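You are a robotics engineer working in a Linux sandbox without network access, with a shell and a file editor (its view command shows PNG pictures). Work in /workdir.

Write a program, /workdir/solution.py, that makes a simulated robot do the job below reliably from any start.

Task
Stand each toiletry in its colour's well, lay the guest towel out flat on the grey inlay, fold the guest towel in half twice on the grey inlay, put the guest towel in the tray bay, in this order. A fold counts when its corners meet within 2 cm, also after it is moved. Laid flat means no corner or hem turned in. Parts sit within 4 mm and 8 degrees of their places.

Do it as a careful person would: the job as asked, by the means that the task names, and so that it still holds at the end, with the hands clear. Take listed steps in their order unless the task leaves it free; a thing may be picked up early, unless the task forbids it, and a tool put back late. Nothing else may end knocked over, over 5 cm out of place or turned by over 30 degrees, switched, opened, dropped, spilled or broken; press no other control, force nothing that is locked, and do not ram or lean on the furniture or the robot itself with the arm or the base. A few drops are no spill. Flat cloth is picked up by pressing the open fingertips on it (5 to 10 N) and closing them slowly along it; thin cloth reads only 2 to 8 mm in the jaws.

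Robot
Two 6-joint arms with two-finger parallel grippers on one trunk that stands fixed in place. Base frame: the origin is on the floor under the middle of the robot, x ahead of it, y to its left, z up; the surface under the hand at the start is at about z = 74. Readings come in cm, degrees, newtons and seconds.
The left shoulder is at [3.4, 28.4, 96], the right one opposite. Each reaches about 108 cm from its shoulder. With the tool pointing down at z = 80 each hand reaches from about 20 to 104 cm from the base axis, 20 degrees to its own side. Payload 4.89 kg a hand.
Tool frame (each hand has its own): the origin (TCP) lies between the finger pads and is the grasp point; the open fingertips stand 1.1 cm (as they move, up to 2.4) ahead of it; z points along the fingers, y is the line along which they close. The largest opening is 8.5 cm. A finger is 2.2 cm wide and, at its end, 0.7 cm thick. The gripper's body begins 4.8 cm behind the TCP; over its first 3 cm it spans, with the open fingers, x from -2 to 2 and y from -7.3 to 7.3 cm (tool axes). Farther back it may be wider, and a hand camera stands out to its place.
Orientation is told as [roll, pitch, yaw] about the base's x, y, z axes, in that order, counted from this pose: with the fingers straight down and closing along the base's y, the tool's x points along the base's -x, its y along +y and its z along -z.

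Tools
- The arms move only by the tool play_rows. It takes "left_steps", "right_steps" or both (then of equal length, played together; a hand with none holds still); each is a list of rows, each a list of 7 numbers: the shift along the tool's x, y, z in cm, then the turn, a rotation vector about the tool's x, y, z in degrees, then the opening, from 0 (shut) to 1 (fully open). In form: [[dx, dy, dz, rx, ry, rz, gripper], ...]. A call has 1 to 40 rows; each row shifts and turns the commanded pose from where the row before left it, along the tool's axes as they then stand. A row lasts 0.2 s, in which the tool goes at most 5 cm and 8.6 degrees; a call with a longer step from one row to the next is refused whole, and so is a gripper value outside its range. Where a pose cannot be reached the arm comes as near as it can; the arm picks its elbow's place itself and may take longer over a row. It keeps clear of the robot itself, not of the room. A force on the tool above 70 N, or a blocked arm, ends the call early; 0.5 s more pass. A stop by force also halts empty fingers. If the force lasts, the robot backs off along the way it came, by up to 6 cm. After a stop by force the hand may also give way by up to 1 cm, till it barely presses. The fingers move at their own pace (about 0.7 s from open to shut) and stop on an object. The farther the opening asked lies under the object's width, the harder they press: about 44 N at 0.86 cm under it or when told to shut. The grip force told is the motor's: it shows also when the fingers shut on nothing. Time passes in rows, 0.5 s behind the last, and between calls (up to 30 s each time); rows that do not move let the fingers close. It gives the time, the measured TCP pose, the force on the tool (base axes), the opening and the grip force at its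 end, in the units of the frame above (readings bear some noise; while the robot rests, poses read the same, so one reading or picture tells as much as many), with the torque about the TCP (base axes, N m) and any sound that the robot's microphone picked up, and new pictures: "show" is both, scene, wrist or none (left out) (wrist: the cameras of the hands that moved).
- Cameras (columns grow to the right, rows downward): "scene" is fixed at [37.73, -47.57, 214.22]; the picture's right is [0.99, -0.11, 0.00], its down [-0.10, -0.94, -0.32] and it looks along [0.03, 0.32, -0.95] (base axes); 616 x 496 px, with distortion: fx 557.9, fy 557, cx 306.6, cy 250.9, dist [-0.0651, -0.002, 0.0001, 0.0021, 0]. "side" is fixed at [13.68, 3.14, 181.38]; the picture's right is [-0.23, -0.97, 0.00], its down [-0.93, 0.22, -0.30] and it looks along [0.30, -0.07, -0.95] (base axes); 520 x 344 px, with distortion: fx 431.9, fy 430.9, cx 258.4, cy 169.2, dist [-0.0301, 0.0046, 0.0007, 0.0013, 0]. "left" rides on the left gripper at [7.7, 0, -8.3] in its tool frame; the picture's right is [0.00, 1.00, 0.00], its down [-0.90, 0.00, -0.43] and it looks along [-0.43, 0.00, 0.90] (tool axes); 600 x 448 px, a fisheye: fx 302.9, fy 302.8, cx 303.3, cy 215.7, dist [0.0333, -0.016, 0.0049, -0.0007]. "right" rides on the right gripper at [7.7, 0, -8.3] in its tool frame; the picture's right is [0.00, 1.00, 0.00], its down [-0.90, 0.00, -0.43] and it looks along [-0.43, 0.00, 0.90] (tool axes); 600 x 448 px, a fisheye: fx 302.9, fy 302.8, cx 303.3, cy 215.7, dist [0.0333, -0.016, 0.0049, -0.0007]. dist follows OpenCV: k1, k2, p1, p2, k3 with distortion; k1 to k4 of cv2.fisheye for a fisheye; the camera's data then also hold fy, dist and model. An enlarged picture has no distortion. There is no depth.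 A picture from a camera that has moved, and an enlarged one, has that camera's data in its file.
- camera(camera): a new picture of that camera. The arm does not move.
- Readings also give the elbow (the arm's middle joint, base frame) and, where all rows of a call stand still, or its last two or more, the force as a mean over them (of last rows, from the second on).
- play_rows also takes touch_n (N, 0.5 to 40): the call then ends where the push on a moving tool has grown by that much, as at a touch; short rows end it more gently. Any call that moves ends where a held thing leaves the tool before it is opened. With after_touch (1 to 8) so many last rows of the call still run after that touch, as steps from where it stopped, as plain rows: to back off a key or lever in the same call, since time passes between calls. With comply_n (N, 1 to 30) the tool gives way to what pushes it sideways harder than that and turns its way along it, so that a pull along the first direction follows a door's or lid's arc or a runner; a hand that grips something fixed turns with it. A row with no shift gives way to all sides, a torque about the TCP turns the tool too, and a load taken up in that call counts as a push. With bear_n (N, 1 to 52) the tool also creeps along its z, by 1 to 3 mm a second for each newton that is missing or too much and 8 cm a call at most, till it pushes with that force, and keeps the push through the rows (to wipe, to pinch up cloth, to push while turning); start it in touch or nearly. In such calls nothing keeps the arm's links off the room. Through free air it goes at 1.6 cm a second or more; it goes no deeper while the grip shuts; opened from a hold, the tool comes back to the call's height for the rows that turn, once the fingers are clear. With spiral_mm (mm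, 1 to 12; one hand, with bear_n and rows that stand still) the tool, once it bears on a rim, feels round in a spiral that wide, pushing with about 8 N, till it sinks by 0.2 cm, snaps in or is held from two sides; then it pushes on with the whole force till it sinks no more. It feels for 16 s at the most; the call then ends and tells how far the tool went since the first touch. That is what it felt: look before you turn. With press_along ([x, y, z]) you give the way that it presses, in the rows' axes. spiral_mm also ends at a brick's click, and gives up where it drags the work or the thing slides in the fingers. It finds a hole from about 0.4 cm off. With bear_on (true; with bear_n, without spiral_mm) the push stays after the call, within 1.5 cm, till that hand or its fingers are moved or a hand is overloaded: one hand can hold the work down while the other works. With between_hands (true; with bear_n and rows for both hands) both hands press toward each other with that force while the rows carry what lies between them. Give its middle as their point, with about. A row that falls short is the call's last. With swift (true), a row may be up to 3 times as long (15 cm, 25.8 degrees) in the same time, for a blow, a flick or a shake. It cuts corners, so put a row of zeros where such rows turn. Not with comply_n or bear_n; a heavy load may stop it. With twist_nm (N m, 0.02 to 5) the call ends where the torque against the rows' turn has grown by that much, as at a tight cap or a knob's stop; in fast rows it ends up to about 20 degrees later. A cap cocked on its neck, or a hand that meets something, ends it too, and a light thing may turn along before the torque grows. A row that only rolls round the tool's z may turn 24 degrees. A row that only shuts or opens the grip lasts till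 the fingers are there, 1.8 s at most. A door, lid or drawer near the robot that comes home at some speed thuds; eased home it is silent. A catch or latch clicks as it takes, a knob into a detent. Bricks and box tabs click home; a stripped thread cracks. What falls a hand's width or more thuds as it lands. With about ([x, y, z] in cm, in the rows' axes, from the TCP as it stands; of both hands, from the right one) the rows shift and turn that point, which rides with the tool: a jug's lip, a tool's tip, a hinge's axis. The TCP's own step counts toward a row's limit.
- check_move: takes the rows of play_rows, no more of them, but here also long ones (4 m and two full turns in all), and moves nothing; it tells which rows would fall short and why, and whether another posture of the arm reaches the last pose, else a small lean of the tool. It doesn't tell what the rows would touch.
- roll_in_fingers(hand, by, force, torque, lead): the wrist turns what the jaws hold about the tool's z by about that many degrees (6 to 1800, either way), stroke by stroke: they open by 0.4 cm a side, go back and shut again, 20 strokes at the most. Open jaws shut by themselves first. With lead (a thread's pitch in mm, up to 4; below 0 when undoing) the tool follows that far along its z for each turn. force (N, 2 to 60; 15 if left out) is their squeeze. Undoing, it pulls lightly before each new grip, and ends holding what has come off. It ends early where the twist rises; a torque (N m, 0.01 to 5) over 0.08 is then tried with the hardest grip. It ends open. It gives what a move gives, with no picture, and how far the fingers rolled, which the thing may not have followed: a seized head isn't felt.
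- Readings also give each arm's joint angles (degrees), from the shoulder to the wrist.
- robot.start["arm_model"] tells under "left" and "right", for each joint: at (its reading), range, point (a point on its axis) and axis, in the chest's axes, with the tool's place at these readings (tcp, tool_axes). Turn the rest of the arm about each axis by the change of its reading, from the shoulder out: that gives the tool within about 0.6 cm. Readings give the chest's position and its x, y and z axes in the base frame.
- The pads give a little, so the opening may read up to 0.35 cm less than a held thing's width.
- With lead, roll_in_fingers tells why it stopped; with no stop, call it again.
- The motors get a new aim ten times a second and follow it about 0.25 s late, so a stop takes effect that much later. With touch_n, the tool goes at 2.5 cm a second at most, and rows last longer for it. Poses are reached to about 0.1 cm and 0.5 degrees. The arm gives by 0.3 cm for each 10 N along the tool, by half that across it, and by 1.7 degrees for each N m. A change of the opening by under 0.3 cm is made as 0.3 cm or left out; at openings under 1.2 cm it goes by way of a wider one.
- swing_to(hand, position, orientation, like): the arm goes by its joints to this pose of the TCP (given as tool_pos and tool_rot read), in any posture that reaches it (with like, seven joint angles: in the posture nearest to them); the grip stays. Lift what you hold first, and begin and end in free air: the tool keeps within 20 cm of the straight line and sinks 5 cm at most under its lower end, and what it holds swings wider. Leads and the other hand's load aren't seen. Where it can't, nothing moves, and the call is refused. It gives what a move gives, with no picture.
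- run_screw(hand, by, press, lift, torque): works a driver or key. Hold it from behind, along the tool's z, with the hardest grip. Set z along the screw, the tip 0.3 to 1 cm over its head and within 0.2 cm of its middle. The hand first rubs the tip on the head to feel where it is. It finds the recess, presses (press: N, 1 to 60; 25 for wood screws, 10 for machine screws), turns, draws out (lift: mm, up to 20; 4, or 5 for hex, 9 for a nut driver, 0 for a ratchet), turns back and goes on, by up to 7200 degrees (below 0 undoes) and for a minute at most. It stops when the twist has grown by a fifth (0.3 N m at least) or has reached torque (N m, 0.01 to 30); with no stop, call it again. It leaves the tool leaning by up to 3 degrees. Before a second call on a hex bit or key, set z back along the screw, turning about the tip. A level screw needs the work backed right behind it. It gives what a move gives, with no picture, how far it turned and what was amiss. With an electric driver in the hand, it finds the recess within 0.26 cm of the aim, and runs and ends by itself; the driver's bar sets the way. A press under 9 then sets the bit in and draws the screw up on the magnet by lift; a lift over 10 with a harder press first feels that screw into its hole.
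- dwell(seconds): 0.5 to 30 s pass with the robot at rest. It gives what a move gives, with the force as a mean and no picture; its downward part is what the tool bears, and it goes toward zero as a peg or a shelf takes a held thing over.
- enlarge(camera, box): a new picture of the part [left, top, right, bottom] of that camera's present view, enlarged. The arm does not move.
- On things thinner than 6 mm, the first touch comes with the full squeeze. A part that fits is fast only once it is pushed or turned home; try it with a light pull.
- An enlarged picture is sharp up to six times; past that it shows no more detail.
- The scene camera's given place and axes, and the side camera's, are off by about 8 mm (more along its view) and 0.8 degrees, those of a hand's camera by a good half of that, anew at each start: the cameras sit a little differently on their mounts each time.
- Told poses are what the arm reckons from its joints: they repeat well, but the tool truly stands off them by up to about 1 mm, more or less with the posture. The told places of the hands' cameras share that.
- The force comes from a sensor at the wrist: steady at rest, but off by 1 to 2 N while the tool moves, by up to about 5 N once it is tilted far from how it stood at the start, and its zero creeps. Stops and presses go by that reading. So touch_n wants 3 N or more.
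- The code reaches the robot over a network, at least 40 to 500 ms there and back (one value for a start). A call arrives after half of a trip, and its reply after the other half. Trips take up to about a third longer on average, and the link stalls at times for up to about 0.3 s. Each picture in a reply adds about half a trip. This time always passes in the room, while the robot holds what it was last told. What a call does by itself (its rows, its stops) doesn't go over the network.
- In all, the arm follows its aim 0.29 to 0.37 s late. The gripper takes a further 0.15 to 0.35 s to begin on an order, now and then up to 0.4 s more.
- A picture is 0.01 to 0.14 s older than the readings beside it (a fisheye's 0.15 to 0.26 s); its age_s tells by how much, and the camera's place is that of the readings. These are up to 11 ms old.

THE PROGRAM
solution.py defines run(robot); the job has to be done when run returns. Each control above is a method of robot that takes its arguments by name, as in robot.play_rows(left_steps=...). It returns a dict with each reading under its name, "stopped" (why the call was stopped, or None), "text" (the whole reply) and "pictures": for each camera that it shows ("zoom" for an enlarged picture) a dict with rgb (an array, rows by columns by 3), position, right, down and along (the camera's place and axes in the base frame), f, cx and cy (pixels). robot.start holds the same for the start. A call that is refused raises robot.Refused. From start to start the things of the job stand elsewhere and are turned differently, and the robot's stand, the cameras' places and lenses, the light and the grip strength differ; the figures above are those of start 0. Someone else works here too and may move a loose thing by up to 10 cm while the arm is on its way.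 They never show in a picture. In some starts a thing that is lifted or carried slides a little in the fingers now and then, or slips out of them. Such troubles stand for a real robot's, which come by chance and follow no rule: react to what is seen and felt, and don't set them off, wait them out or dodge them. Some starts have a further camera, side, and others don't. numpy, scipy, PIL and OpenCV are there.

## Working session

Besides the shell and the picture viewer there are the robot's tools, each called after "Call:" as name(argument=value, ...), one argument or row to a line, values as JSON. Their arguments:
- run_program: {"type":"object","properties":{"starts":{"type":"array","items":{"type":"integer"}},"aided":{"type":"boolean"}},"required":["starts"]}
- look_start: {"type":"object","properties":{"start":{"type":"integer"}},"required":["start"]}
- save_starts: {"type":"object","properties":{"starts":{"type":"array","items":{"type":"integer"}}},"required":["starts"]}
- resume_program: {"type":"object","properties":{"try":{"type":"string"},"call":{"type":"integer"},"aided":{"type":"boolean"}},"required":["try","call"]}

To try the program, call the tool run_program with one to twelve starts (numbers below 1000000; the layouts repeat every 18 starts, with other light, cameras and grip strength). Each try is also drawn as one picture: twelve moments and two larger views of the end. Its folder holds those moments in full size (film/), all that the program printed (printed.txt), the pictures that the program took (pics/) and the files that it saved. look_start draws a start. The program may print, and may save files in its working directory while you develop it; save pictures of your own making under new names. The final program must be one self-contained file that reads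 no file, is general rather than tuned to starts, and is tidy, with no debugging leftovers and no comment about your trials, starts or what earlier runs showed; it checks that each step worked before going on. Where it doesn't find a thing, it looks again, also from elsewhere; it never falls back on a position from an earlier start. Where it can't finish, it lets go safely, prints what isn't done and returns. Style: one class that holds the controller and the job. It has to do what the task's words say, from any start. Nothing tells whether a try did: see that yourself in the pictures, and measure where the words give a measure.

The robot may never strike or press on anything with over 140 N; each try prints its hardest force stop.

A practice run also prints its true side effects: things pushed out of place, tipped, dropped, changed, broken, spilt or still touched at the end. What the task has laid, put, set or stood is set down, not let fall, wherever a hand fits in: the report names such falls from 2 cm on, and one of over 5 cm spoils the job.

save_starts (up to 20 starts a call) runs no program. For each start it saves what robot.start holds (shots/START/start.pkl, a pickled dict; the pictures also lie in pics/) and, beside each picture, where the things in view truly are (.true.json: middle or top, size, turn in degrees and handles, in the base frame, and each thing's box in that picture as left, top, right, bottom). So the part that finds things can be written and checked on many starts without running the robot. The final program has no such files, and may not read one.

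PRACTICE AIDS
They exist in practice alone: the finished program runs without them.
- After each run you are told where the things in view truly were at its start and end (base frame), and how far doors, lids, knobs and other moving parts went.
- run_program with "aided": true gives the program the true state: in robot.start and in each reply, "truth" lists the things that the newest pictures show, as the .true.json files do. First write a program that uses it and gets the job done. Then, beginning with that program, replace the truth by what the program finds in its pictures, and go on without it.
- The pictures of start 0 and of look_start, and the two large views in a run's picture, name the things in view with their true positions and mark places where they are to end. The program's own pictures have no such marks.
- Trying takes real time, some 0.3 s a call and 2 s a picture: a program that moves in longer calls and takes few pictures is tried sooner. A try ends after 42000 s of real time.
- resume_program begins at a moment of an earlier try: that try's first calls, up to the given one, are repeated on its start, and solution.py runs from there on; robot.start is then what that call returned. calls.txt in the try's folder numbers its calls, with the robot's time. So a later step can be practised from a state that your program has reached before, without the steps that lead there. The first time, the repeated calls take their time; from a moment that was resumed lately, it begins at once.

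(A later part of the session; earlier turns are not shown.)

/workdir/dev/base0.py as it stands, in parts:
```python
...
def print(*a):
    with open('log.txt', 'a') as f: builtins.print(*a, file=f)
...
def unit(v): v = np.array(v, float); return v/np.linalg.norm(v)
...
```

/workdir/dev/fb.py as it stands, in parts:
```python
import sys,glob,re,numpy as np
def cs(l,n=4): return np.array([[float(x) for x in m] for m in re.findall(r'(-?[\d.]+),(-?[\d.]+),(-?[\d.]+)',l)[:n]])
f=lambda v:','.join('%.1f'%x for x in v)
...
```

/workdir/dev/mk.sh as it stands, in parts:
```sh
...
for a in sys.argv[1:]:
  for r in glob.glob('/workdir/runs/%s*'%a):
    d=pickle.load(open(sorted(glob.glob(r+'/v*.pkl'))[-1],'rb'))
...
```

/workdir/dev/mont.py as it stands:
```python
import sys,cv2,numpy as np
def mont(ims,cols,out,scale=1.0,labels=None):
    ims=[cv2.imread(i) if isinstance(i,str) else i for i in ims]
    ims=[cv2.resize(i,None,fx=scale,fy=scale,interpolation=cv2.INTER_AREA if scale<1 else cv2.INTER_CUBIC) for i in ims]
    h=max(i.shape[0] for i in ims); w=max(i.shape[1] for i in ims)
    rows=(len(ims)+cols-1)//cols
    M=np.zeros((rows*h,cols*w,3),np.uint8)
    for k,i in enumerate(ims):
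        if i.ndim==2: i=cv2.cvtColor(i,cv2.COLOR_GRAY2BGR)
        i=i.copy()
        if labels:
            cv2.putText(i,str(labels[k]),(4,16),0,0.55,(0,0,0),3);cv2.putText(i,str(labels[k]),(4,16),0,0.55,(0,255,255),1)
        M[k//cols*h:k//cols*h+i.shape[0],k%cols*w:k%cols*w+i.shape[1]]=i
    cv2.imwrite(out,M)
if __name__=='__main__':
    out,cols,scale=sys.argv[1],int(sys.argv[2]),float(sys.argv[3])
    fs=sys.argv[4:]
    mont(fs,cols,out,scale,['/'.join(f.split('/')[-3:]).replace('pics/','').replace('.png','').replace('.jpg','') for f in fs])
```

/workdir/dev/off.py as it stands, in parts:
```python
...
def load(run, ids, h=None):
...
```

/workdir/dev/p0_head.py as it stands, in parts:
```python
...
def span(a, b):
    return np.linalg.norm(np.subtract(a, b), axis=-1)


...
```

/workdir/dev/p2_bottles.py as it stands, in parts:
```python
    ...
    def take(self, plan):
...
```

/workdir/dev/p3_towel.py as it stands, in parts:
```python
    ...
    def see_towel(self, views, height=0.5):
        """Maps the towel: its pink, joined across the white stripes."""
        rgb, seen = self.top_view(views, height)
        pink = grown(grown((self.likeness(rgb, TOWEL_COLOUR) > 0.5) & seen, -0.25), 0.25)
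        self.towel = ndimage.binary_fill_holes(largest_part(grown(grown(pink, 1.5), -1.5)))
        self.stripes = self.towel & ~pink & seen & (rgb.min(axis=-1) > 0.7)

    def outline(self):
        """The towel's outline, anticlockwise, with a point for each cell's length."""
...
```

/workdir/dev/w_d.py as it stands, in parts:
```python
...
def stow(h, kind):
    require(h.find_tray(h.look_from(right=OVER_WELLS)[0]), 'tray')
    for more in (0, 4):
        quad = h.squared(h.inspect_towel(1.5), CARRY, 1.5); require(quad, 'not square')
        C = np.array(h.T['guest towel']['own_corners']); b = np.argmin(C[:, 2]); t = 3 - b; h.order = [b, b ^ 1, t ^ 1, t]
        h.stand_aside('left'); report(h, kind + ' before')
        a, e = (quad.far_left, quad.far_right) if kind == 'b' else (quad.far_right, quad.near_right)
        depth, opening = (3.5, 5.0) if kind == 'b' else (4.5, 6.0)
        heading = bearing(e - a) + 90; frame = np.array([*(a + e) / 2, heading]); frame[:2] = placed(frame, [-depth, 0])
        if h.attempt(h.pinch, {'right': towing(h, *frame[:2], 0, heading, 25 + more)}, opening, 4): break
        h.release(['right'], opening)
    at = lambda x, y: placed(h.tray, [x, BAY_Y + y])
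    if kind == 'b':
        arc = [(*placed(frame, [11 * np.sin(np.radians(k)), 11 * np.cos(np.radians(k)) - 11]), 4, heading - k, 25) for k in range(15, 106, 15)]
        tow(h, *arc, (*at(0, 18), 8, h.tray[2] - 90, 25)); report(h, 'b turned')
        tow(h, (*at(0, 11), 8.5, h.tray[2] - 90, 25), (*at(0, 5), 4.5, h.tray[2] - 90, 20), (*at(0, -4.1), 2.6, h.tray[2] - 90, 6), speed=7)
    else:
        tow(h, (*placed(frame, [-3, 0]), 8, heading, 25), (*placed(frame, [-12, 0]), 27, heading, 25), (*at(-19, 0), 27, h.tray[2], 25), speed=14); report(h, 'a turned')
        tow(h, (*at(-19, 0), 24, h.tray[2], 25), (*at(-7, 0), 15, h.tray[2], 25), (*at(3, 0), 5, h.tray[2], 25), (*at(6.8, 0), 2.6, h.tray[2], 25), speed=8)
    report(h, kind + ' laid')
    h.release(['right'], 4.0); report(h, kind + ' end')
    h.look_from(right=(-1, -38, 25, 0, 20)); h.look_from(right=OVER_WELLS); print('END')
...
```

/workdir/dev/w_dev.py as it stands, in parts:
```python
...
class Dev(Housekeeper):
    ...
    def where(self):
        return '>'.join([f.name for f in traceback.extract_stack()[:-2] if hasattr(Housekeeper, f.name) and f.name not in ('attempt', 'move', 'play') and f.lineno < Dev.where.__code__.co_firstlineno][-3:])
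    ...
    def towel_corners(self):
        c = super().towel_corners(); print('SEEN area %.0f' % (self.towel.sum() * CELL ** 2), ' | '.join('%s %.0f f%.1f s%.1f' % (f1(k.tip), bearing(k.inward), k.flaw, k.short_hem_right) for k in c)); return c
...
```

Call:
run_program(
  starts=[15,16,18,20],
  aided=true,
)

```text
start 15: the program ran to its end; ended at 842 s after 333 calls; force stops 0; side effects: none; picture: runs/038_start15/film.png
truly, at the start (base frame, cm): bath oil flask middle [51.4, 32.5, 78.7], turned 138.0 degrees; mouthwash flask middle [80.4, 21.9, 75.6], turned 80.0 degrees; hand cream flask middle [58.1, 23.4, 78.3], turned 123.0 degrees; bath salts jar middle [68.0, 36.0, 75.8], turned 166.0 degrees; sun lotion flask middle [59.3, 32.5, 78.5], turned -13.0 degrees; lip balm pot middle [47.4, 27.6, 77.3], turned -84.0 degrees; guest towel middle [58.0, 0.7, 76.3], its own corners [[53.9, 0.1, 74.3], [67.1, -6.5, 74.3], [66.8, 4.1, 74.3], [42.0, 0.6, 74.3]], 27% lying open; grey inlay top [61.0, -6.0, 74.0], turned -90.0 degrees; tray bay top [60.0, -43.1, 74.6], turned -90.0 degrees; work board middle [61.4, 27.1, 74.4], turned -101.0 degrees; bath tray middle [60.0, -46.5, 75.1], turned -90.0 degrees; letter flap of flat 7 middle [71.2, -69.6, 104.0], turned to -0.0 degrees (shut 0.0, open 80.0); letter box door of flat 7 middle [71.2, -69.6, 100.7], turned to 0.0 degrees (shut 0.0, open 88.0); letter box door of flat 6 middle [44.2, -69.6, 113.2], turned to 0.0 degrees (shut 0.0, open 88.0)
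truly, at the end (base frame, cm): bath oil flask middle [51.4, 32.5, 78.7], turned 138.0 degrees; mouthwash flask middle [80.4, 21.9, 75.6], turned 80.0 degrees; hand cream flask middle [58.1, 23.4, 78.3], turned 123.0 degrees; bath salts jar middle [68.0, 36.0, 75.8], turned 166.0 degrees; sun lotion flask middle [59.3, 32.5, 78.5], turned -13.0 degrees; lip balm pot middle [47.4, 27.6, 77.3], turned -84.0 degrees; guest towel middle [59.1, -43.1, 75.8], its own corners [[49.2, -50.9, 76.5], [49.8, -51.4, 75.5], [48.9, -51.0, 75.3], [45.9, -45.4, 75.9]], 29% lying open; grey inlay top [61.0, -6.0, 74.0], turned -90.0 degrees; tray bay top [60.0, -43.1, 74.6], turned -90.0 degrees; letter box lock of flat 7 middle [61.2, -71.0, 99.0], turned to 0.0 degrees (shut 0.0, open 90.0); bath tray middle [60.0, -46.5, 75.1], turned -90.0 degrees; letter box door of flat 7 middle [71.2, -69.6, 100.7], turned to 0.0 degrees (shut 0.0, open 88.0); letter box door of flat 8 middle [44.2, -69.6, 100.7], turned to 0.0 degrees (shut 0.0, open 88.0); work board middle [61.4, 27.1, 74.4], turned -101.0 degrees; letter box door of flat 6 middle [44.2, -69.6, 113.2], turned to 0.0 degrees (shut 0.0, open 88.0)
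truly, parts that move: letter flap of flat 7 turns from 0 (shut) to 80 (open) degrees: -0 at the start, -0 to -0 on the way, -0 at the end; letter box door of flat 7 turns from 0 (shut) to 88 (open) degrees: 0 at the start, 0 to 0 on the way, 0 at the end; letter box door of flat 6 turns from 0 (shut) to 88 (open) degrees: 0 at the start, 0 to 0 on the way, 0 at the end; letter box lock of flat 7 turns from 0 (shut) to 90 (open) degrees: 0 at the start, 0 to 0 on the way, 0 at the end; letter box door of flat 8 turns from 0 (shut) to 88 (open) degrees: 0 at the start, 0 to 0 on the way, 0 at the end
None fails 3 real 2717

start 16: the program ran to its end; ended at 641 s after 287 calls; force stops 0; side effects: none; picture: runs/038_start16/film.png
truly, at the start (base frame, cm): bath oil flask middle [57.5, 35.6, 78.7], turned -165.0 degrees; mouthwash flask middle [52.6, 28.6, 78.4], turned 116.0 degrees; hand cream flask middle [41.0, 26.2, 78.3], turned 13.0 degrees; bath salts jar middle [66.3, 36.1, 77.7], turned -14.0 degrees; sun lotion flask middle [50.6, 34.5, 78.5], turned -21.0 degrees; lip balm pot middle [42.7, 40.2, 75.5], turned 3.0 degrees; guest towel middle [62.9, 2.2, 76.4], its own corners [[58.9, 2.3, 74.3], [71.0, -5.9, 74.3], [74.4, 7.1, 74.3], [47.3, 3.6, 74.3]], 26% lying open; grey inlay top [56.0, -1.0, 74.0], turned -90.0 degrees; tray bay top [55.0, -38.1, 74.6], turned -90.0 degrees; work board middle [55.1, 30.5, 74.4], turned -89.0 degrees; bath tray middle [55.0, -41.5, 75.1], turned -90.0 degrees
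truly, at the end (base frame, cm): bath oil flask middle [57.5, 35.6, 78.7], turned -165.0 degrees; mouthwash flask middle [52.6, 28.6, 78.4], turned 116.0 degrees; hand cream flask middle [41.0, 26.2, 78.3], turned 13.0 degrees; bath salts jar middle [66.3, 36.1, 77.7], turned -14.0 degrees; sun lotion flask middle [50.6, 34.5, 78.5], turned -21.0 degrees; lip balm pot middle [42.7, 40.2, 75.5], turned 3.0 degrees; guest towel middle [54.9, -37.5, 75.8], its own corners [[65.3, -31.4, 77.0], [65.3, -30.0, 76.6], [65.8, -30.1, 75.4], [65.1, -30.3, 74.9]], 26% lying open; grey inlay top [56.0, -1.0, 74.0], turned -90.0 degrees; tray bay top [55.0, -38.1, 74.6], turned -90.0 degrees; letter box lock of flat 7 middle [56.2, -66.0, 99.0], turned to 0.0 degrees (shut 0.0, open 90.0); bath tray middle [55.0, -41.5, 75.1], turned -90.0 degrees; letter box door of flat 7 middle [66.2, -64.6, 100.7], turned to 0.0 degrees (shut 0.0, open 88.0); letter box door of flat 8 middle [39.2, -64.6, 100.7], turned to 0.0 degrees (shut 0.0, open 88.0); work board middle [55.1, 30.5, 74.4], turned -89.0 degrees; letter box door of flat 6 middle [39.2, -64.6, 113.2], turned to 0.0 degrees (shut 0.0, open 88.0)
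truly, parts that move: letter box door of flat 6 turns from 0 (shut) to 88 (open) degrees: 0 at the start, 0 to 0 on the way, 0 at the end; letter box door of flat 7 turns from 0 (shut) to 88 (open) degrees: 0 at the start, 0 to 0 on the way, 0 at the end; letter box lock of flat 7 turns from 0 (shut) to 90 (open) degrees: 0 at the start, 0 to 0 on the way, 0 at the end; letter box door of flat 8 turns from 0 (shut) to 88 (open) degrees: 0 at the start, 0 to 0 on the way, 0 at the end
None fails 2 real 2435

start 18: the program ran to its end; ended at 1357 s after 644 calls; force stops 1, the hardest at 87 N; side effects: none; picture: runs/038_start18/film.png
truly, at the start (base frame, cm): bath oil flask middle [52.5, 32.1, 78.7], turned 101.0 degrees; mouthwash flask middle [40.3, 25.9, 78.4], turned -7.0 degrees; hand cream flask middle [57.9, 37.6, 75.3], turned 169.0 degrees; bath salts jar middle [60.8, 25.8, 77.7], turned -121.0 degrees; sun lotion flask middle [71.9, 33.4, 75.2], turned -48.0 degrees; lip balm pot middle [47.9, 25.9, 77.3], turned -119.0 degrees; guest towel middle [65.1, -3.7, 76.3], its own corners [[61.4, -2.0, 74.3], [70.0, -14.5, 74.3], [75.3, -4.3, 74.3], [50.8, 3.0, 74.3]], 27% lying open; grey inlay top [56.0, -1.0, 74.0], turned -90.0 degrees; tray bay top [55.0, -38.1, 74.6], turned -90.0 degrees; work board middle [53.7, 27.9, 74.4], turned -100.0 degrees; bath tray middle [55.0, -41.5, 75.1], turned -90.0 degrees; letter box door of flat 5 middle [66.2, -64.6, 113.2], turned to 0.0 degrees (shut 0.0, open 88.0); letter flap of flat 7 middle [66.2, -64.6, 104.0], turned to -0.0 degrees (shut 0.0, open 80.0); letter box door of flat 7 middle [66.2, -64.6, 100.7], turned to 0.0 degrees (shut 0.0, open 88.0); letter flap of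 flat 5 middle [66.2, -64.6, 116.5], turned to -0.0 degrees (shut 0.0, open 80.0)
truly, at the end (base frame, cm): bath oil flask middle [50.6, 32.6, 78.7], turned 99.0 degrees; mouthwash flask middle [38.2, 26.8, 78.4], turned -9.0 degrees; hand cream flask middle [57.9, 37.6, 75.3], turned 169.0 degrees; bath salts jar middle [58.6, 25.9, 77.7], turned -124.0 degrees; sun lotion flask middle [73.6, 32.4, 75.2], turned 134.0 degrees; lip balm pot middle [46.3, 27.0, 77.3], turned -117.0 degrees; guest towel middle [53.4, -1.9, 74.3], its own corners [[37.6, 19.4, 74.3], [40.0, -24.8, 74.3], [69.4, -22.7, 75.0], [66.8, 21.2, 75.9]], 100% lying open; grey inlay top [56.0, -1.0, 74.0], turned -90.0 degrees; tray bay top [55.0, -38.1, 74.6], turned -90.0 degrees; work board middle [51.8, 28.4, 74.4], turned -102.0 degrees; bath tray middle [55.0, -41.5, 75.1], turned -90.0 degrees; blue shorts middle [104.7, 33.4, 78.1], its own corners (two of the hem, then the upper outer ends) [[98.9, 35.4, 74.2], [100.0, 24.0, 74.1], [110.4, 23.4, 74.2], [112.5, 36.2, 75.8]], the middle of its top edge [106.1, 27.3, 74.1], 15% lying open; letter box door of flat 7 middle [66.2, -64.6, 100.7], turned to 0.0 degrees (shut 0.0, open 88.0)
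truly, parts that move: letter box door of flat 5 turns from 0 (shut) to 88 (open) degrees: 0 at the start, 0 to 0 on the way, 0 at the end; letter flap of flat 7 turns from 0 (shut) to 80 (open) degrees: -0 at the start, -0 to -0 on the way, -0 at the end; letter box door of flat 7 turns from 0 (shut) to 88 (open) degrees: 0 at the start, 0 to 0 on the way, 0 at the end; letter flap of flat 5 turns from 0 (shut) to 80 (open) degrees: -0 at the start, -0 to -0 on the way, -0 at the end; letter box door of flat 8 turns from 0 (shut) to 88 (open) degrees: 0 at the start, 0 to 0 on the way, 0 at the end; letter box lock of flat 7 turns from 0 (shut) to 90 (open) degrees: 0 at the start, 0 to 0 on the way, 0 at the end
None fails 5 real 4775

start 20: the program ran to its end; ended at 953 s after 381 calls; force stops 0; side effects: none; picture: runs/038_start20/film.png
truly, at the start (base frame, cm): bath oil flask middle [56.0, 27.8, 78.7], turned -174.0 degrees; mouthwash flask middle [67.4, 32.8, 78.4], turned -118.0 degrees; hand cream flask middle [39.6, 27.2, 78.3], turned -12.0 degrees; bath salts jar middle [56.2, 39.4, 75.8], turned 8.0 degrees; sun lotion flask middle [50.9, 25.7, 78.5], turned 34.0 degrees; lip balm pot middle [51.3, 33.1, 77.3], turned 25.0 degrees; guest towel middle [54.6, 2.7, 76.2], its own corners [[50.7, 2.4, 74.3], [63.6, -4.8, 74.3], [65.9, 8.3, 74.3], [38.7, 3.6, 74.3]], 26% lying open; grey inlay top [56.0, -1.0, 74.0], turned -90.0 degrees; tray bay top [55.0, -38.1, 74.6], turned -90.0 degrees; work board middle [53.8, 28.8, 74.4], turned -86.0 degrees; bath tray middle [55.0, -41.5, 75.1], turned -90.0 degrees; letter box door of flat 7 middle [66.2, -64.6, 100.7], turned to 0.0 degrees (shut 0.0, open 88.0); letter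 flap of flat 7 middle [66.2, -64.6, 104.0], turned to -0.0 degrees (shut 0.0, open 80.0); letter box lock of flat 7 middle [56.2, -66.0, 99.0], turned to 0.0 degrees (shut 0.0, open 90.0); letter box door of flat 5 middle [66.2, -64.6, 113.2], turned to 0.0 degrees (shut 0.0, open 88.0); letter box lock of flat 5 middle [56.2, -66.0, 111.5], turned to 0.0 degrees (shut 0.0, open 90.0)
truly, at the end (base frame, cm): bath oil flask middle [56.0, 27.8, 78.7], turned -174.0 degrees; mouthwash flask middle [67.4, 32.8, 78.4], turned -118.0 degrees; hand cream flask middle [39.6, 27.2, 78.3], turned -12.0 degrees; bath salts jar middle [56.2, 39.4, 75.8], turned 8.0 degrees; sun lotion flask middle [50.9, 25.7, 78.5], turned 34.0 degrees; lip balm pot middle [51.3, 33.1, 77.3], turned 25.0 degrees; guest towel middle [53.8, -37.8, 75.8], its own corners [[43.4, -45.5, 76.2], [43.0, -44.9, 75.3], [43.9, -45.2, 74.9], [41.1, -41.4, 75.6]], 28% lying open; grey inlay top [56.0, -1.0, 74.0], turned -90.0 degrees; tray bay top [55.0, -38.1, 74.6], turned -90.0 degrees; letter box lock of flat 7 middle [56.2, -66.0, 99.0], turned to 0.0 degrees (shut 0.0, open 90.0); bath tray middle [55.0, -41.5, 75.1], turned -90.0 degrees; letter box door of flat 7 middle [66.2, -64.6, 100.7], turned to 0.0 degrees (shut 0.0, open 88.0); letter flap of flat 7 middle [66.2, -64.6, 104.0], turned to -0.0 degrees (shut 0.0, open 80.0); letter box door of flat 8 middle [39.2, -64.6, 100.7], turned to 0.0 degrees (shut 0.0, open 88.0); letter flap of flat 8 middle [39.2, -64.6, 104.0], turned to -0.0 degrees (shut 0.0, open 80.0); letter box lock of flat 5 middle [56.2, -66.0, 111.5], turned to 0.0 degrees (shut 0.0, open 90.0)
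truly, parts that move: letter box door of flat 7 turns from 0 (shut) to 88 (open) degrees: 0 at the start, 0 to 0 on the way, 0 at the end; letter flap of flat 7 turns from 0 (shut) to 80 (open) degrees: -0 at the start, -0 to -0 on the way, -0 at the end; letter box lock of flat 7 turns from 0 (shut) to 90 (open) degrees: 0 at the start, 0 to 0 on the way, 0 at the end; letter box door of flat 5 turns from 0 (shut) to 88 (open) degrees: 0 at the start, 0 to 0 on the way, 0 at the end; letter box lock of flat 5 turns from 0 (shut) to 90 (open) degrees: 0 at the start, 0 to 0 on the way, 0 at the end; letter box door of flat 8 turns from 0 (shut) to 88 (open) degrees: 0 at the start, 0 to 0 on the way, 0 at the end; letter flap of flat 8 turns from 0 (shut) to 80 (open) degrees: -0 at the start, -0 to -0 on the way, -0 at the end; letter box door of flat 6 turns from 0 (shut) to 88 (open) degrees: 0 at the start, 0 to 0 on the way, 0 at the end
None fails 1 real 3202
```

```bash
cd /workdir/dev; python3 sm.py 038 | cut -c1-700
```

```text
038_start15 
  #23 V15 F 28.2,12.6,27.0,0.0 out 6.9 in 1.0 open 0.27 | unf:L.40 tak:R.40 tak:L.36 
  #77 V19 F 30.0,36.2,28.9,44.9 out 4.4 in 0.8 open 0.96 z0.9 mid -4.2,0.3 | lay:L.56R.40 
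  #94 V21 T 29.3,44.9,29.5,44.4 out 0.6 in 0.4 open 1.0 z1.1 mid -1.5,-0.5 | 
  #97 V23 T 29.3,45.0,29.3,44.5 out 0.8 in 0.4 open 1.0 z1.1 mid -1.5,-0.5 | tak:L.36R.44 
  #108 V27 T 30.5,21.5,30.4,20.8 out 0.4 in 0.8 top: -0.2,-0.1 -1.3,1.0 | tak:L.72R.72 
  #121 V32 T 14.9,22.4,15.0,22.5 out 0.6 in 0.6 c2,3,4: -0.6,0.3 -0.8,0.3 -0.5,-1.1 max 1.4 z2.1 | [CHECK b before w8.52 c1 -15.7,21.8,0.3 -0.6,0.3,1.0 | -0.8,0.3,1.5 | -0.5,-1.1,1.8 max 1.4] [CHECK b turned w0.96 c1 10.0,-11.8,0.3 0.4,0.5,0.9 | 0.2,0.8,1.5 | -1.2,0.6,1.8 max 1.6] [CHECK b laid w0.92 c1 10.0,-29.8,0.9 0.1,0.3,0.9 | -0.1,0.7,1.5 | -0.8,-0.3,1.9 max 1.2] [CHECK b end w4.04 c1 10.0,-29.8,0.9 0.2,0.3,0.9 | -0.1,0.7,1.5 | -0.8,-0.4,1.9 max 1.3] 
  #136 V38 END c2,3,4: 0.2,0.3 -0.1,0.7 -0.8,-0.4 max 1.3 z2.8 | 
  #139 V40 F 22.3,15.9,22.4,16.9 out 1.2 in 0.8 c2,3,4: 0.2,0.3 -0.1,0.7 -0.8,-0.4 max 1.3 z2.8 | unf:R.76 [lay_out: towel shows no corner to take] 
  #157 V43 F 16.6,23.8,18.3,11.5 out 9.2 in 2.2 c2,3,4: -0.2,-0.4 0.3,0.7 -0.5,2.5 max 2.9 z2.7 | unf:R1.00 [lay_out: towel shows no corner to take] 
  #175 V46 F 18.1,13.9,11.5,13.0 out 5.2 in 0.8 c2,3,4: 3.9,-0.6 4.0,-1.7 5.2,0.7 max 5.2 z3.6 | unf:R.48 [lay_out: towel shows no corner to take] 
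  #193 V49 F 12.4,27.5,22.4,18.1 out 6.9 in 2.4 open 0.26 | unf:L.44 tak:R.24 tak:L.76 tak:L.44 
  #274 V54 F 26.2,40.8,29.3,44.5 out 2.3 in 2.0 open 0.93 z0.9 mid -0.1,-0.7 | lay:L.32R.40 
  #291 V56 T 29.7,44.5,29.1,44.7 out 0.6 in 0.4 open 1.0 z1.6 mid -1.6,0.3 | 
  #294 V58 T 29.6,44.5,29.1,44.8 out 0.6 in 0.4 open 1.0 z1.6 mid -1.6,0.3 | tak:L.40R.28 
  #305 V62 T 30.2,22.1,29.6,21.2 out 0.4 in 0.4 top: 0.1,0.0 -1.0,-0.7 | tak:L.76R.76 
  #318 V67 T 15.2,22.6,15.2,23.0 out 0.4 in 0.4 c2,3,4: -0.2,0.5 -1.0,-0.5 -0.1,0.2 max 1.3 z2.7 | [CHECK a before w8.52 c1 -16.1,22.3,0.3 -0.2,0.5,1.0 | -1.0,-0.5,1.3 | -0.1,0.2,2.4 max 1.3] [CHECK a turned w0.84 c1 -18.5,-38.7,3.7 -1.1,-5.7,4.2 | -1.1,-5.9,5.5 | -2.3,-4.6,5.9 max 6.0] [CHECK a laid w0.84 c1 -15.0,-39.4,1.9 3.0,-5.6,-0.6 | 3.9,-6.0,-0.4 | 3.3,-5.5,0.6 max 7.2] [CHECK a end w4.00 c1 -15.0,-39.4,1.9 3.0,-5.6,-0.6 | 3.9,-6.0,-0.4 | 3.3,-5.5,0.6 max 7.2] 
  #333 V73 END c2,3,4: 3.0,-5.6 3.9,-6.0 3.3,-5.5 max 7.2 z2.5 |
038_start16 
  #23 V15 F 25.6,13.0,19.9,10.5 out 4.7 in 0.6 open 0.26 | unf:L.41 tak:R.51 tak:L.76 [lay_out: towel shows no corner to take] 
  #112 V20 F 11.7,45.6,13.3,37.2 out 4.2 in 4.1 open 0.39 | unf:R.35 tak:L.59 [lay_out: towel shows no corner to take] 
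  #164 V24 F 13.2,48.4,14.5,40.4 out 0.6 in 2.8 open 0.41 | lay:L.43R.68 
  #193 V26 F 10.4,46.7,27.7,44.1 out 2.0 in 1.4 open 0.66 | unf:L.41 tak:R.35 tak:L.35 
  #245 V30 T 29.3,44.2,28.9,44.5 out 0.8 in 0.2 open 1.0 z1.0 mid -0.9,-0.6 | 
  #248 V32 T 29.4,44.1,28.8,44.5 out 0.8 in 0.2 open 1.0 z1.0 mid -0.9,-0.6 | tak:L.35R.43 
  #259 V36 T 29.9,21.4,29.6,20.7 out 0.8 in 0.4 top: -0.9,0.4 -1.2,0.5 | tak:L.81R.81 
  #272 V41 T 15.1,22.2,15.1,22.3 out 0.6 in 0.6 c2,3,4: -0.9,0.5 -1.1,0.4 -0.6,-0.3 max 1.2 z2.5 | [CHECK b before w8.53 c1 -15.4,21.3,0.3 -0.9,0.5,0.4 | -1.1,0.4,1.6 | -0.6,-0.3,2.2 max 1.2] [CHECK b turned w0.84 c1 9.9,-11.6,0.3 0.6,0.8,0.5 | 0.2,1.0,1.7 | -0.5,0.3,2.1 max 1.2] [CHECK b laid w0.84 c1 9.1,-29.3,0.9 0.7,0.2,0.5 | 0.2,0.3,1.7 | 0.0,-0.9,2.1 max 1.3] [CHECK b end w4.00 c1 9.1,-29.3,0.9 0.7,0.2,0.5 | 0.2,0.3,1.7 | 0.2,-1.1,2.1 max 1.4] 
  #287 V47 END c2,3,4: 0.7,0.2 0.2,0.3 0.2,-1.1 max 1.4 z3.0 |
038_start18 
  #23 V15 F 15.8,14.1,27.6,12.7 out 6.9 in 2.6 open 0.27 | unf:L.43 [lay_out: stopped in row 9 (left hand): held thing left tool; commanded pose is now m] 
  #33 V17 F 9.4,16.1,15.8,16.4 out 3.0 in 0.9 open 0.18 | unf:L.65 tak:R.43 tak:R.29 
  #117 V21 F 29.1,44.5,27.9,43.4 out 3.4 in 0.4 open 0.98 z2.9 mid 1.6,2.0 | [lay_out: stopped in row 13 (left hand): force on tool passed its limit at 87 N (readings] 
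  #121 V23 F 29.2,44.3,27.3,44.2 out 2.9 in 0.6 open 0.98 z2.9 mid 1.6,2.0 | lay:L.36R.43 
  #138 V25 F 29.3,44.3,29.1,44.8 out 5.1 in 0.2 open 1.0 z1.2 mid -1.8,0.0 | lay:L.59R.43 
  #155 V27 F 29.5,43.6,29.6,45.2 out 5.6 in 0.8 open 1.0 z2.4 mid -2.4,-0.6 | lay:L.40R.40 
  #172 V29 F 29.3,44.7,29.2,44.8 out 6.0 in 0.2 open 1.0 z2.0 mid -1.9,0.0 | lay:L.29R.40 
  #191 V31 F 29.5,44.1,29.1,44.9 out 5.6 in 0.4 open 1.0 z1.9 mid -2.0,-0.3 | unf:R.40 tak:L.32 tak:L.40 
  #239 V35 F 29.4,44.6,29.2,44.8 out 4.8 in 0.4 open 1.0 z2.2 mid -2.0,-0.2 | lay:L.43R.43 
  #258 V37 F 29.4,46.3,27.6,44.8 out 4.2 in 1.2 open 1.0 z2.2 mid -2.1,-0.2 | lay:L.40R.40 
  #275 V39 F 29.2,44.4,29.0,45.1 out 5.0 in 0.2 open 1.0 z2.2 mid -1.8,-0.1 | lay:L.40R.85 
  #292 V41 F 29.5,44.0,29.2,44.7 out 6.0 in 0.6 open 1.0 z2.3 mid -1.9,-0.2 | lay:L.43R.40 [cycle: towel does not come to lie flat] 
  #311 V43 F 29.5,44.2,29.0,44.9 out 5.4 in 0.2 open 1.0 z2.2 mid -1.8,-0.2 | unf:R.40 tak:L.76 [lay_out: towel shows no corner to take] 
  #345 V47 F 27.4,49.3,10.4,41.1 out 4.2 in 1.2 open 0.6 | unf:R.43 tak:L.43 tak:R.40 
  #395 V51 F 29.7,47.4,27.9,44.7 out 2.9 in 2.2 open 1.0 z2.3 mid -1.8,-0.1 | lay:L.76R.29 
  #414 V53 F 29.4,44.7,27.8,45.1 out 4.3 in 1.6 open 0.99 z2.0 mid -2.8,0.8 | lay:L.43R.36 
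  #431 V55 F 28.5,44.4,28.8,44.8 out 5.0 in 0.2 open 1.0 z2.3 mid -2.1,-0.2 | lay:L.40R.23 
  #452 V57 F 29.4,44.6,28.8,45.0 out 3.8 in 0.6 open 1.0 z1.7 mid -2.6,1.0 | lay:L.43R.40 
  #473 V59 F 29.3,43.9,29.1,44.9 out 5.6 in 0.2 open 1.0 z2.3 mid -2.0,-0.6 | unf:L.40 tak:R.43 tak:L.43 
  #521 V63 F 29.4,44.5,28.9,45.1 out 7.4 in 0.2 open 1.0 z1.5 mid -2.0,0.1 | lay:L.40R.40 
  #542 V65 F 29.4,44.0,29.3,45.0 out 6.4 in 0.4 open 1.0 z2.0 mid -1.9,-0.6 | lay:L.40R.56 
  #561 V67 F 29.5,44.4,29.0,44.8 out 4.6 in 0.6 open 1.0 z1.6 mid -1.9,-0.0 | lay:L.43R.43 
  #580 V69 F 29.5,44.4,29.4,44.7 out 5.8 in 0.4 open 1.0 z2.1 mid -1.9,-0.5 | lay:L.43R.43 
  #599 V71 F 29.5,44.9,28.9,44.8 out 4.6 in 0.4 open 1.0 z1.4 mid -1.9,0.0 | unf:R.40 tak:L.43 tak:L.29 [cycle: towel does not come to lie flat]
038_start20 
  #23 V15 F 26.0,13.1,20.2,10.2 out 4.6 in 0.6 open 0.26 | unf:L.49 tak:R.65 tak:L.84 tak:R.68 [lay_out: towel shows no corner to take] 
  #125 V21 F 24.0,46.1,13.4,36.3 out 2.6 in 3.8 open 0.54 | lay:L.76R.46 
  #148 V23 F 29.3,45.4,15.7,44.8 out 3.4 in 0.3 open 0.85 z1.6 mid 0.8,0.1 | lay:L.46R.34 
  #171 V25 F 29.3,44.6,22.9,44.6 out 4.6 in 0.2 open 0.97 z1.6 mid -1.1,0.8 | unf:R.34 tak:L.72 tak:R.30 
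  #217 V29 T 29.3,44.0,29.0,44.8 out 1.4 in 1.2 open 0.99 z1.3 mid -1.1,0.2 | 
  #220 V31 T 29.2,44.0,29.1,44.8 out 1.4 in 1.4 open 0.99 z1.3 mid -1.1,0.2 | tak:L.34R.27 
  #231 V35 T 30.2,21.7,29.4,22.0 out 0.8 in 0.6 top: -0.6,-0.4 -1.4,-1.1 | tak:L.65R.76 
  #244 V40 T 15.0,23.3,14.3,22.2 out 0.6 in 0.8 c2,3,4: -0.5,-0.5 0.5,-0.6 1.2,0.3 max 1.9 z3.0 | [CHECK b before w8.47 c1 -13.5,22.9,1.1 -0.5,-0.5,0.2 | 0.5,-0.6,0.7 | 1.2,0.3,1.9 max 1.9] [CHECK b turned w0.95 c1 10.0,-11.0,1.0 -0.5,0.6,0.1 | -0.5,-0.7,0.5 | 0.7,-2.1,1.0 max 3.0] [CHECK b laid w0.91 c1 10.2,-29.1,1.7 -0.7,0.4,0.1 | -0.5,-1.1,0.4 | 1.2,-2.7,0.6 max 3.6] [CHECK b end w4.07 c1 10.3,-29.0,1.7 -0.8,0.3,0.1 | -0.6,-1.2,0.4 | 1.1,-2.7,0.6 max 3.6] 
  #259 V46 END c2,3,4: -0.8,0.3 -0.6,-1.2 1.1,-2.7 max 3.6 z2.3 | 
  #262 V48 F 22.4,16.4,21.4,17.2 out 1.2 in 0.4 c2,3,4: -0.8,0.3 -0.6,-1.2 1.1,-2.7 max 3.6 z2.3 | unf:R.72 tak:L.57 tak:R.57 tak:L.27 
  #339 V53 T 28.9,44.6,29.3,45.1 out 1.0 in 0.6 open 1.0 z1.4 mid -3.4,-1.2 | 
  #342 V55 T 28.8,44.5,29.0,45.2 out 1.0 in 0.6 open 1.0 z1.4 mid -3.4,-1.2 | tak:L.30R.30 
  #353 V59 T 30.1,21.0,30.2,22.1 out 0.4 in 0.8 top: -1.0,-1.4 -1.7,-0.8 | tak:L.76R1.22 
  #366 V64 T 14.6,23.3,14.9,22.8 out 0.6 in 0.8 c2,3,4: -0.9,-1.3 -0.9,-0.3 -0.9,0.6 max 1.9 z2.0 | [CHECK a before w8.51 c1 -17.8,21.0,0.6 -0.9,-1.3,0.3 | -0.9,-0.3,0.7 | -0.9,0.6,1.4 max 1.9] [CHECK a turned w0.95 c1 -19.4,-40.1,4.1 0.8,-2.8,4.1 | -0.6,-2.9,3.7 | -1.6,-3.2,4.5 max 3.6] [CHECK a laid w0.95 c1 -14.9,-40.3,1.6 2.9,-3.8,-0.7 | 2.0,-3.5,-0.3 | 2.3,-4.1,0.6 max 4.8] [CHECK a end w4.03 c1 -14.9,-40.3,1.6 2.8,-3.8,-0.7 | 1.9,-3.5,-0.3 | 2.3,-4.1,0.6 max 4.7] 
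  #381 V70 END c2,3,4: 2.8,-3.8 1.9,-3.5 2.3,-4.1 max 4.7 z2.2 |
```

```bash
cd /workdir/dev
grep -E "^  #11[89] " ../runs/038_start18/log.txt | cut -c1-250; for s in 15 16 20; do grep -B6 "shows no corner" ../runs/038_start$s/log.txt | grep -E "V[0-9]+|SEEN" | cut -c1-210; done; python3 tv.py 5 0.55 038_18:24,25 038_15:41:0.5:-27,27,-32,32 038_16:18 038_16:22 038_20:19 038_20:30,31 038_20:34,35:0.9 038_20:39,40:1.5 038_20:45:2:-27,27,-60,4 038_16:46:2:-27,27,-60,4
```

```text
  #118 t218 lay_out>pinch>travel L -7.9,24.7,8.3/-6,-5,-140 F-2,-1,2 w4.32/0 R -16.5,-15.6,8.2/-1,-11,81 F-3,0,2 w3.89/0 stopped in row 13 (left hand): the force on the tool passed its limit at 87 N (the reading
  #119 t222 inspect_towel>look_from>travel L 0.3,13.1,30.7/2,0,-90 F0,0,-0 w8.51/0 R 0.5,-12.9,30.7/-2,1,90 F0,0,-1 w8.51/0 
  #146 V41 left unfold>take_corner>look_from
SEEN area 37 -13.5,-35.4 42 f1.0 s-0.8 | -6.2,-35.0 152 f2.1 s-0.1 | -11.7,-28.5 -79 f2.2 s0.9
  #164 V44 left unfold>take_corner>look_from
SEEN area 108 -15.3,-36.8 43 f1.8 s0.0 | 5.5,-37.2 145 f3.4 s0.0 | -5.7,-27.0 -100 f0.7 s0.0
  #182 V47 left unfold>take_corner>look_from
SEEN area 201 -17.0,-36.6 46 f0.5 s0.0 | 2.9,-32.0 -113 f9.4 s0.0 | -11.5,-16.7 -120 f1.5 s0.0 | -14.5,-16.8 -44 f1.7 s-0.1
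  #107 V18 right unfold>take_corner>look_from
SEEN area 464 1.9,-17.1 24 f0.3 s0.9 | 13.6,-21.8 111 f0.5 s-0.9 | 17.0,-16.6 173 f2.1 s0.2 | 15.2,2.6 -123 f0.8 s0.0 | 13.4,33.3 -77 f3.6 s0.0 | -0.1,20.3 -30 f0.3 s-0.9
  #159 V22 right unfold>take_corner>look_from
SEEN area 466 2.3,-19.3 27 f0.6 s0.9 | 14.4,-23.5 113 f1.5 s-0.9 | 13.8,1.4 -124 f1.2 s0.3 | 14.1,15.7 165 f2.5 s0.0 | 13.2,32.8 -61 f3.1 s0.0 | 1.1,21.5 -38 f0.6 s-0.9
  #120 V19 left unfold>take_corner>look_from
SEEN area 671 -8.8,-18.6 28 f0.3 s0.9 | 13.2,-34.1 58 f1.9 s0.0 | 18.4,-30.8 180 f2.3 s0.0 | 14.3,-2.3 122 f1.0 s0.0 | 17.3,10.8 168 f3.9 s0.6 | 13.8,21.9 -95 f2.6 s-0.8 | 1.7,16.3 -29 f0.4 s-0.9
```

View /workdir/view/a.jpg

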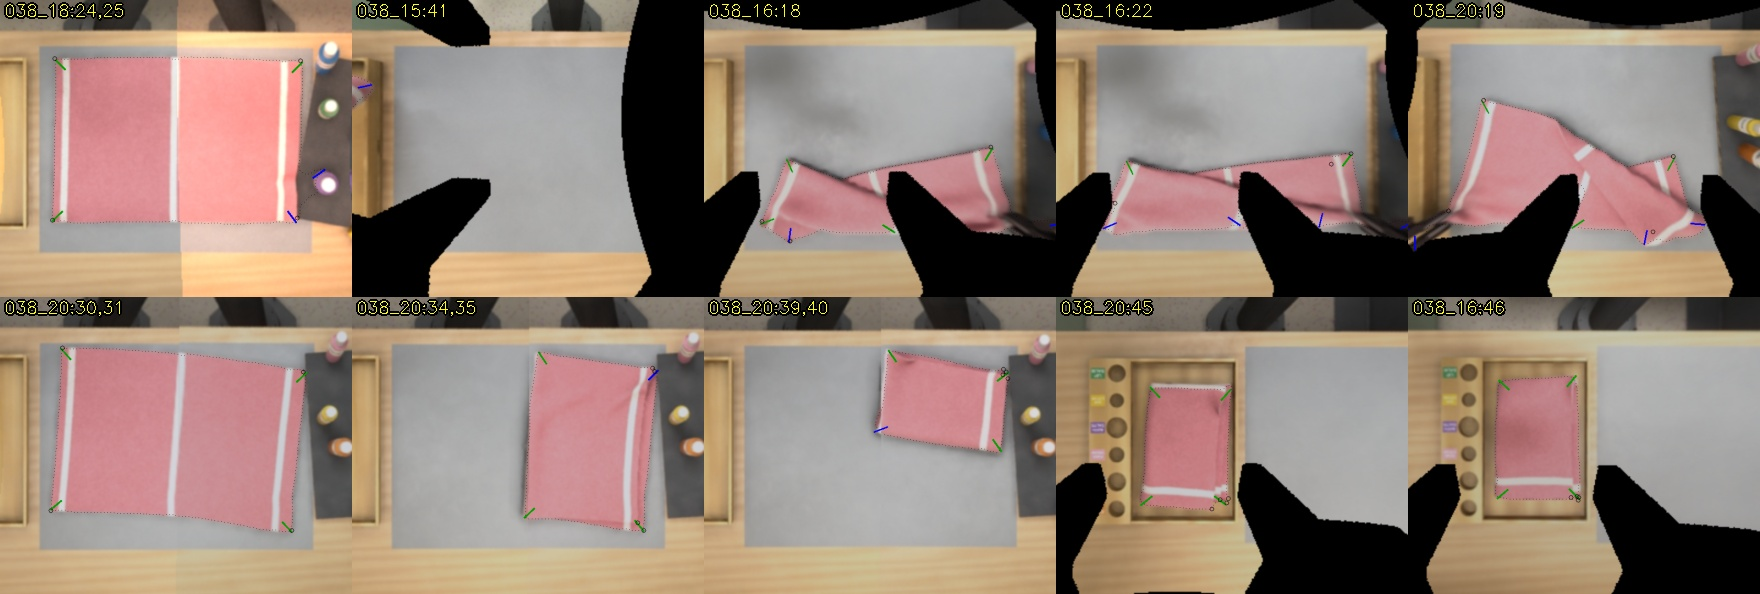

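```bash
cd /workdir/dev; cat > t_fold.py <<'EOF'
"""index of fold pictures: yields (run, stage, ids, true corners ordered c1..c4)"""
from off import *
import re
def cs(l,n=4): return np.array([[float(x) for x in m] for m in re.findall(r'(-?[\d.]+),(-?[\d.]+),(-?[\d.]+)',l)[:n]])
f=lambda v:','.join('%.1f'%x for x in np.ravel(v))
def truth(h,v): return np.array([t for t in v.truth if t['name']=='guest towel'][0]['own_corners'])-h.origin
def cycles(*prefixes):
    for r in sorted(sum((glob.glob('/workdir/runs/%s*'%p) for p in prefixes),[])):
        V=re.findall(r'#\d+ V(\d+) (\w+) (\S+)',open(r+'/log.txt').read())
        mids=[int(i) for i,hand,w in V if w.endswith('fold') and hand=='left']
        for a,b in zip(mids[::2],mids[1::2]):
            after=[int(i) for i,hand,w in V if int(i)>b and 'inspect' in w][:2]; bay=[int(i) for i,hand,w in V if int(i)>b and w.split('>')[-2:] in (['look_from'],['stow','look_from']) and int(i)>after[0]][:2]
            yield r,dict(flat=[a-2,a-1],mid1=[a,a+1],one=[a+2,a+3],mid2=[b,b+1],two=after,bay=bay)
if __name__=='__main__':
  for r,c in cycles('035','038'):
    h,vs=load(r,c['mid1']); C=truth(h,vs[0]); h.see_towel(vs,.53); K=h.towel_corners(); s=r[-11:]
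    for t in sorted(C[C[:,2]<3],key=lambda c:c[0]):
        k=min(K,key=lambda k:span(k.tip,t[:2])); s+=' | z%.1f err %s f%.1f'%(t[2],f(k.tip-t[:2]),k.flaw)
    h,vs=load(r,c['flat']); C0=truth(h,vs[0]); h.see_towel(vs,.53); K=h.towel_corners(); s+='  || flat'
    for t,m in sorted(zip(C0,C),key=lambda c:(c[0][1]<0,c[0][0])):
        k=min(K,key=lambda k:span(k.tip,t[:2])); s+=' | z%.1f %s'%(t[2],f(k.tip-t[:2]))+(' mv '+f((m-t)[:2]) if m[2]<3 else '')
    print(s)
EOF
python3 t_fold.py | sed 's/0\././g'
```

```text
035_start18 | z.5 err .0,.0 f.3 | z.3 err -.2,.3 f.4  || flat | z.5 .2,.1 mv -.1,-.2 | z.3 -.3,.1 mv .0,.0 | z.3 .2,.1 | z.3 -.4,.0
035_start19 | z.8 err .2,.1 f.3 | z.3 err .1,.0 f.1  || flat | z.8 .1,.1 mv -.1,-.2 | z.3 .1,-.3 mv .1,-.2 | z.3 .1,-.0 | z.4 -.1,-.2
035_start20 | z.3 err .1,.3 f.5 | z.3 err -.4,.2 f.2  || flat | z.3 .4,.2 mv -.1,-.3 | z.3 -.4,.1 mv -.1,-.1 | z.3 .2,.0 | z1.3 .6,-.2
035_start21 | z1.2 err .5,.7 f.3 | z.7 err -.5,-.1 f.4  || flat | z1.2 .3,.4 mv -.1,-.3 | z.7 .2,-.6 mv .1,-.1 | z.3 .1,-.2 | z1.2 .0,.1
035_start22 | z.6 err .4,.3 f.5 | z1.2 err .3,.2 f.2  || flat | z.6 .1,.2 mv -.2,-.3 | z1.2 .1,-.1 mv .0,-.1 | z.3 .2,.1 | z.5 -.2,-.1
035_start23 | z.3 err .5,-.4 f.4 | z.5 err -.2,-.1 f.1  || flat | z.3 .6,-.4 mv -.1,-.4 | z.5 -.2,-.5 mv .0,-.1 | z.3 .1,-.1 | z1.1 .1,-.0
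035_start24 | z.4 err .5,.0 f.2 | z.7 err -.1,.0 f.1  || flat | z.4 .6,-.1 mv .0,-.3 | z.9 .0,-.1 mv .2,-.6 | z.3 .3,-.1 | z1.4 .1,-.1
035_start25 | z1.4 err .3,.6 f.4 | z.9 err .2,-.5 f.8  || flat | z1.4 .2,.2 mv -.1,-.2 | z.9 .6,-.7 mv .0,.0 | z.3 .1,-.2 | z1.5 .5,-.4
035_start26 | z1.0 err .2,.3 f.4 | z.3 err .1,-.1 f.3  || flat | z1.0 .1,.5 mv -.1,-.2 | z.3 .1,-.1 mv .0,.0 | z.5 -.0,-.0 | z1.6 -.0,-.4
035_start27 | z.6 err .1,-.1 f.3 | z.8 err .0,.4 f.2  || flat | z.6 .5,.0 mv -.1,-.4 | z.7 -.0,.2 mv .0,-.2 | z.3 .3,.1 | z1.7 .3,-.5
038_start15 | z.3 err .6,.3 f.4 | z.8 err -.2,.2 f.2  || flat | z.3 .5,.2 mv .0,.0 | z.8 .1,.1 mv .0,.0 | z.3 -.0,-.1 | z1.1 -.1,-.2
038_start15 | z.3 err .4,.3 f.2 | z.5 err -.2,.1 f.0  || flat | z.3 .3,.1 mv .0,-.1 | z.7 -.0,.0 mv .1,-.1 | z.3 -.1,-.1 | z1.6 .4,-.1
038_start16 | z.3 err .1,-.2 f.2 | z.3 err -.1,-.2 f.1  || flat | z.3 .5,-.1 mv .0,-.2 | z.3 -.2,-.4 mv .1,-.1 | z.3 .0,.1 | z1.0 -.2,-.2
038_start20 | z1.3 err -.0,.7 f.4 | z.6 err -.0,.2 f.2  || flat | z1.3 .1,.6 mv -.1,-.1 | z.6 .3,-.0 mv .0,.0 | z.3 .2,-.2 | z.3 -.2,-.0
038_start20 | z1.4 err -.2,.1 f.6 | z.3 err -.1,.2 f.3  || flat | z1.4 .1,.3 mv -.1,-.3 | z.3 -.1,-.2 mv -.1,-.1 | z.3 .1,-.2 | z.9 -.2,-.1
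```

```bash
cd /workdir/dev; cat > t_f2.py <<'EOF'
from t_fold import *
E=[]
for r,c in cycles('035','038'):
    h,vs=load(r,c['one']); A=truth(h,vs[0]); h,vs=load(r,c['mid2']); M=truth(h,vs[0]); h,vs=load(r,c['two']); B=truth(h,vs[0]); b=np.argmin(B[:,2])
    print(r[-2:],f((M-A)[b,:2]),f((B-A)[b,:2]),f((B-A)[b^1,:2]),end=' | ')
    h,vs=load(r,c['flat'])
    for t in truth(h,vs[0]):
        h.see_towel(vs,t[2]+.15); k=min(h.towel_corners(),key=lambda k:span(k.tip,t[:2])); O=h.outline(); i=np.argmin(np.where(span(O,k.tip)<4,O@k.inward,1e9)); e=[k.tip,O[i]]
        for lo,hi in ((4,18),(5,25)):
            H=[O.take(i+w*np.arange(lo,hi),axis=0,mode='wrap') for w in (1,-1)]; n=(hi-lo)//2
            R,L=(unit(x[n:].mean(0)-x[:n].mean(0)) for x in H); s=np.linalg.solve(np.c_[R,-L],np.mean(H[1]-H[0],0)); e.append(H[0].mean(0)+s[0]*R)
        E.append((np.array(e)-t[:2])*np.sign(t[:2]))
E=np.array(E); print(); print(E.mean(0),E.std(0),np.abs(E-E.mean(0)).max(0),sep='\n')
EOF
python3 t_f2.py
```

```text
18 0.5,0.1 0.5,0.1 0.4,0.1 | 19 0.2,0.0 0.2,0.0 0.2,0.1 | 20 0.4,0.3 0.4,0.3 0.4,0.3 | 21 0.4,0.1 0.3,0.1 0.3,0.3 | 22 0.5,0.2 0.6,0.2 0.5,0.3 | 23 0.1,-0.1 0.3,0.1 0.3,0.3 | 24 0.1,-0.1 0.3,0.0 0.3,0.1 | 25 0.2,0.0 0.1,0.1 0.1,0.2 | 26 0.4,0.1 0.3,0.2 0.4,0.1 | 27 0.5,0.1 0.4,0.2 0.5,0.4 | 15 0.5,0.2 0.7,0.4 0.3,0.8 | 15 0.2,0.0 0.2,0.0 -0.1,0.5 | 16 0.5,0.2 0.5,0.3 0.5,0.4 | 20 0.2,-0.3 0.1,-0.1 0.2,-0.2 | 20 0.2,-0.1 0.0,-0.1 0.1,0.0 | 
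[[-0.19  0.05]
 [-0.14 -0.19]
 [-0.02  0.05]
 [-0.22  0.06]]
[[0.22 0.24]
 [0.14 0.14]
 [0.34 0.15]
 [0.23 0.18]]
[[0.52 0.74]
 [0.42 0.44]
 [0.72 0.49]
 [0.67 0.5 ]]
```

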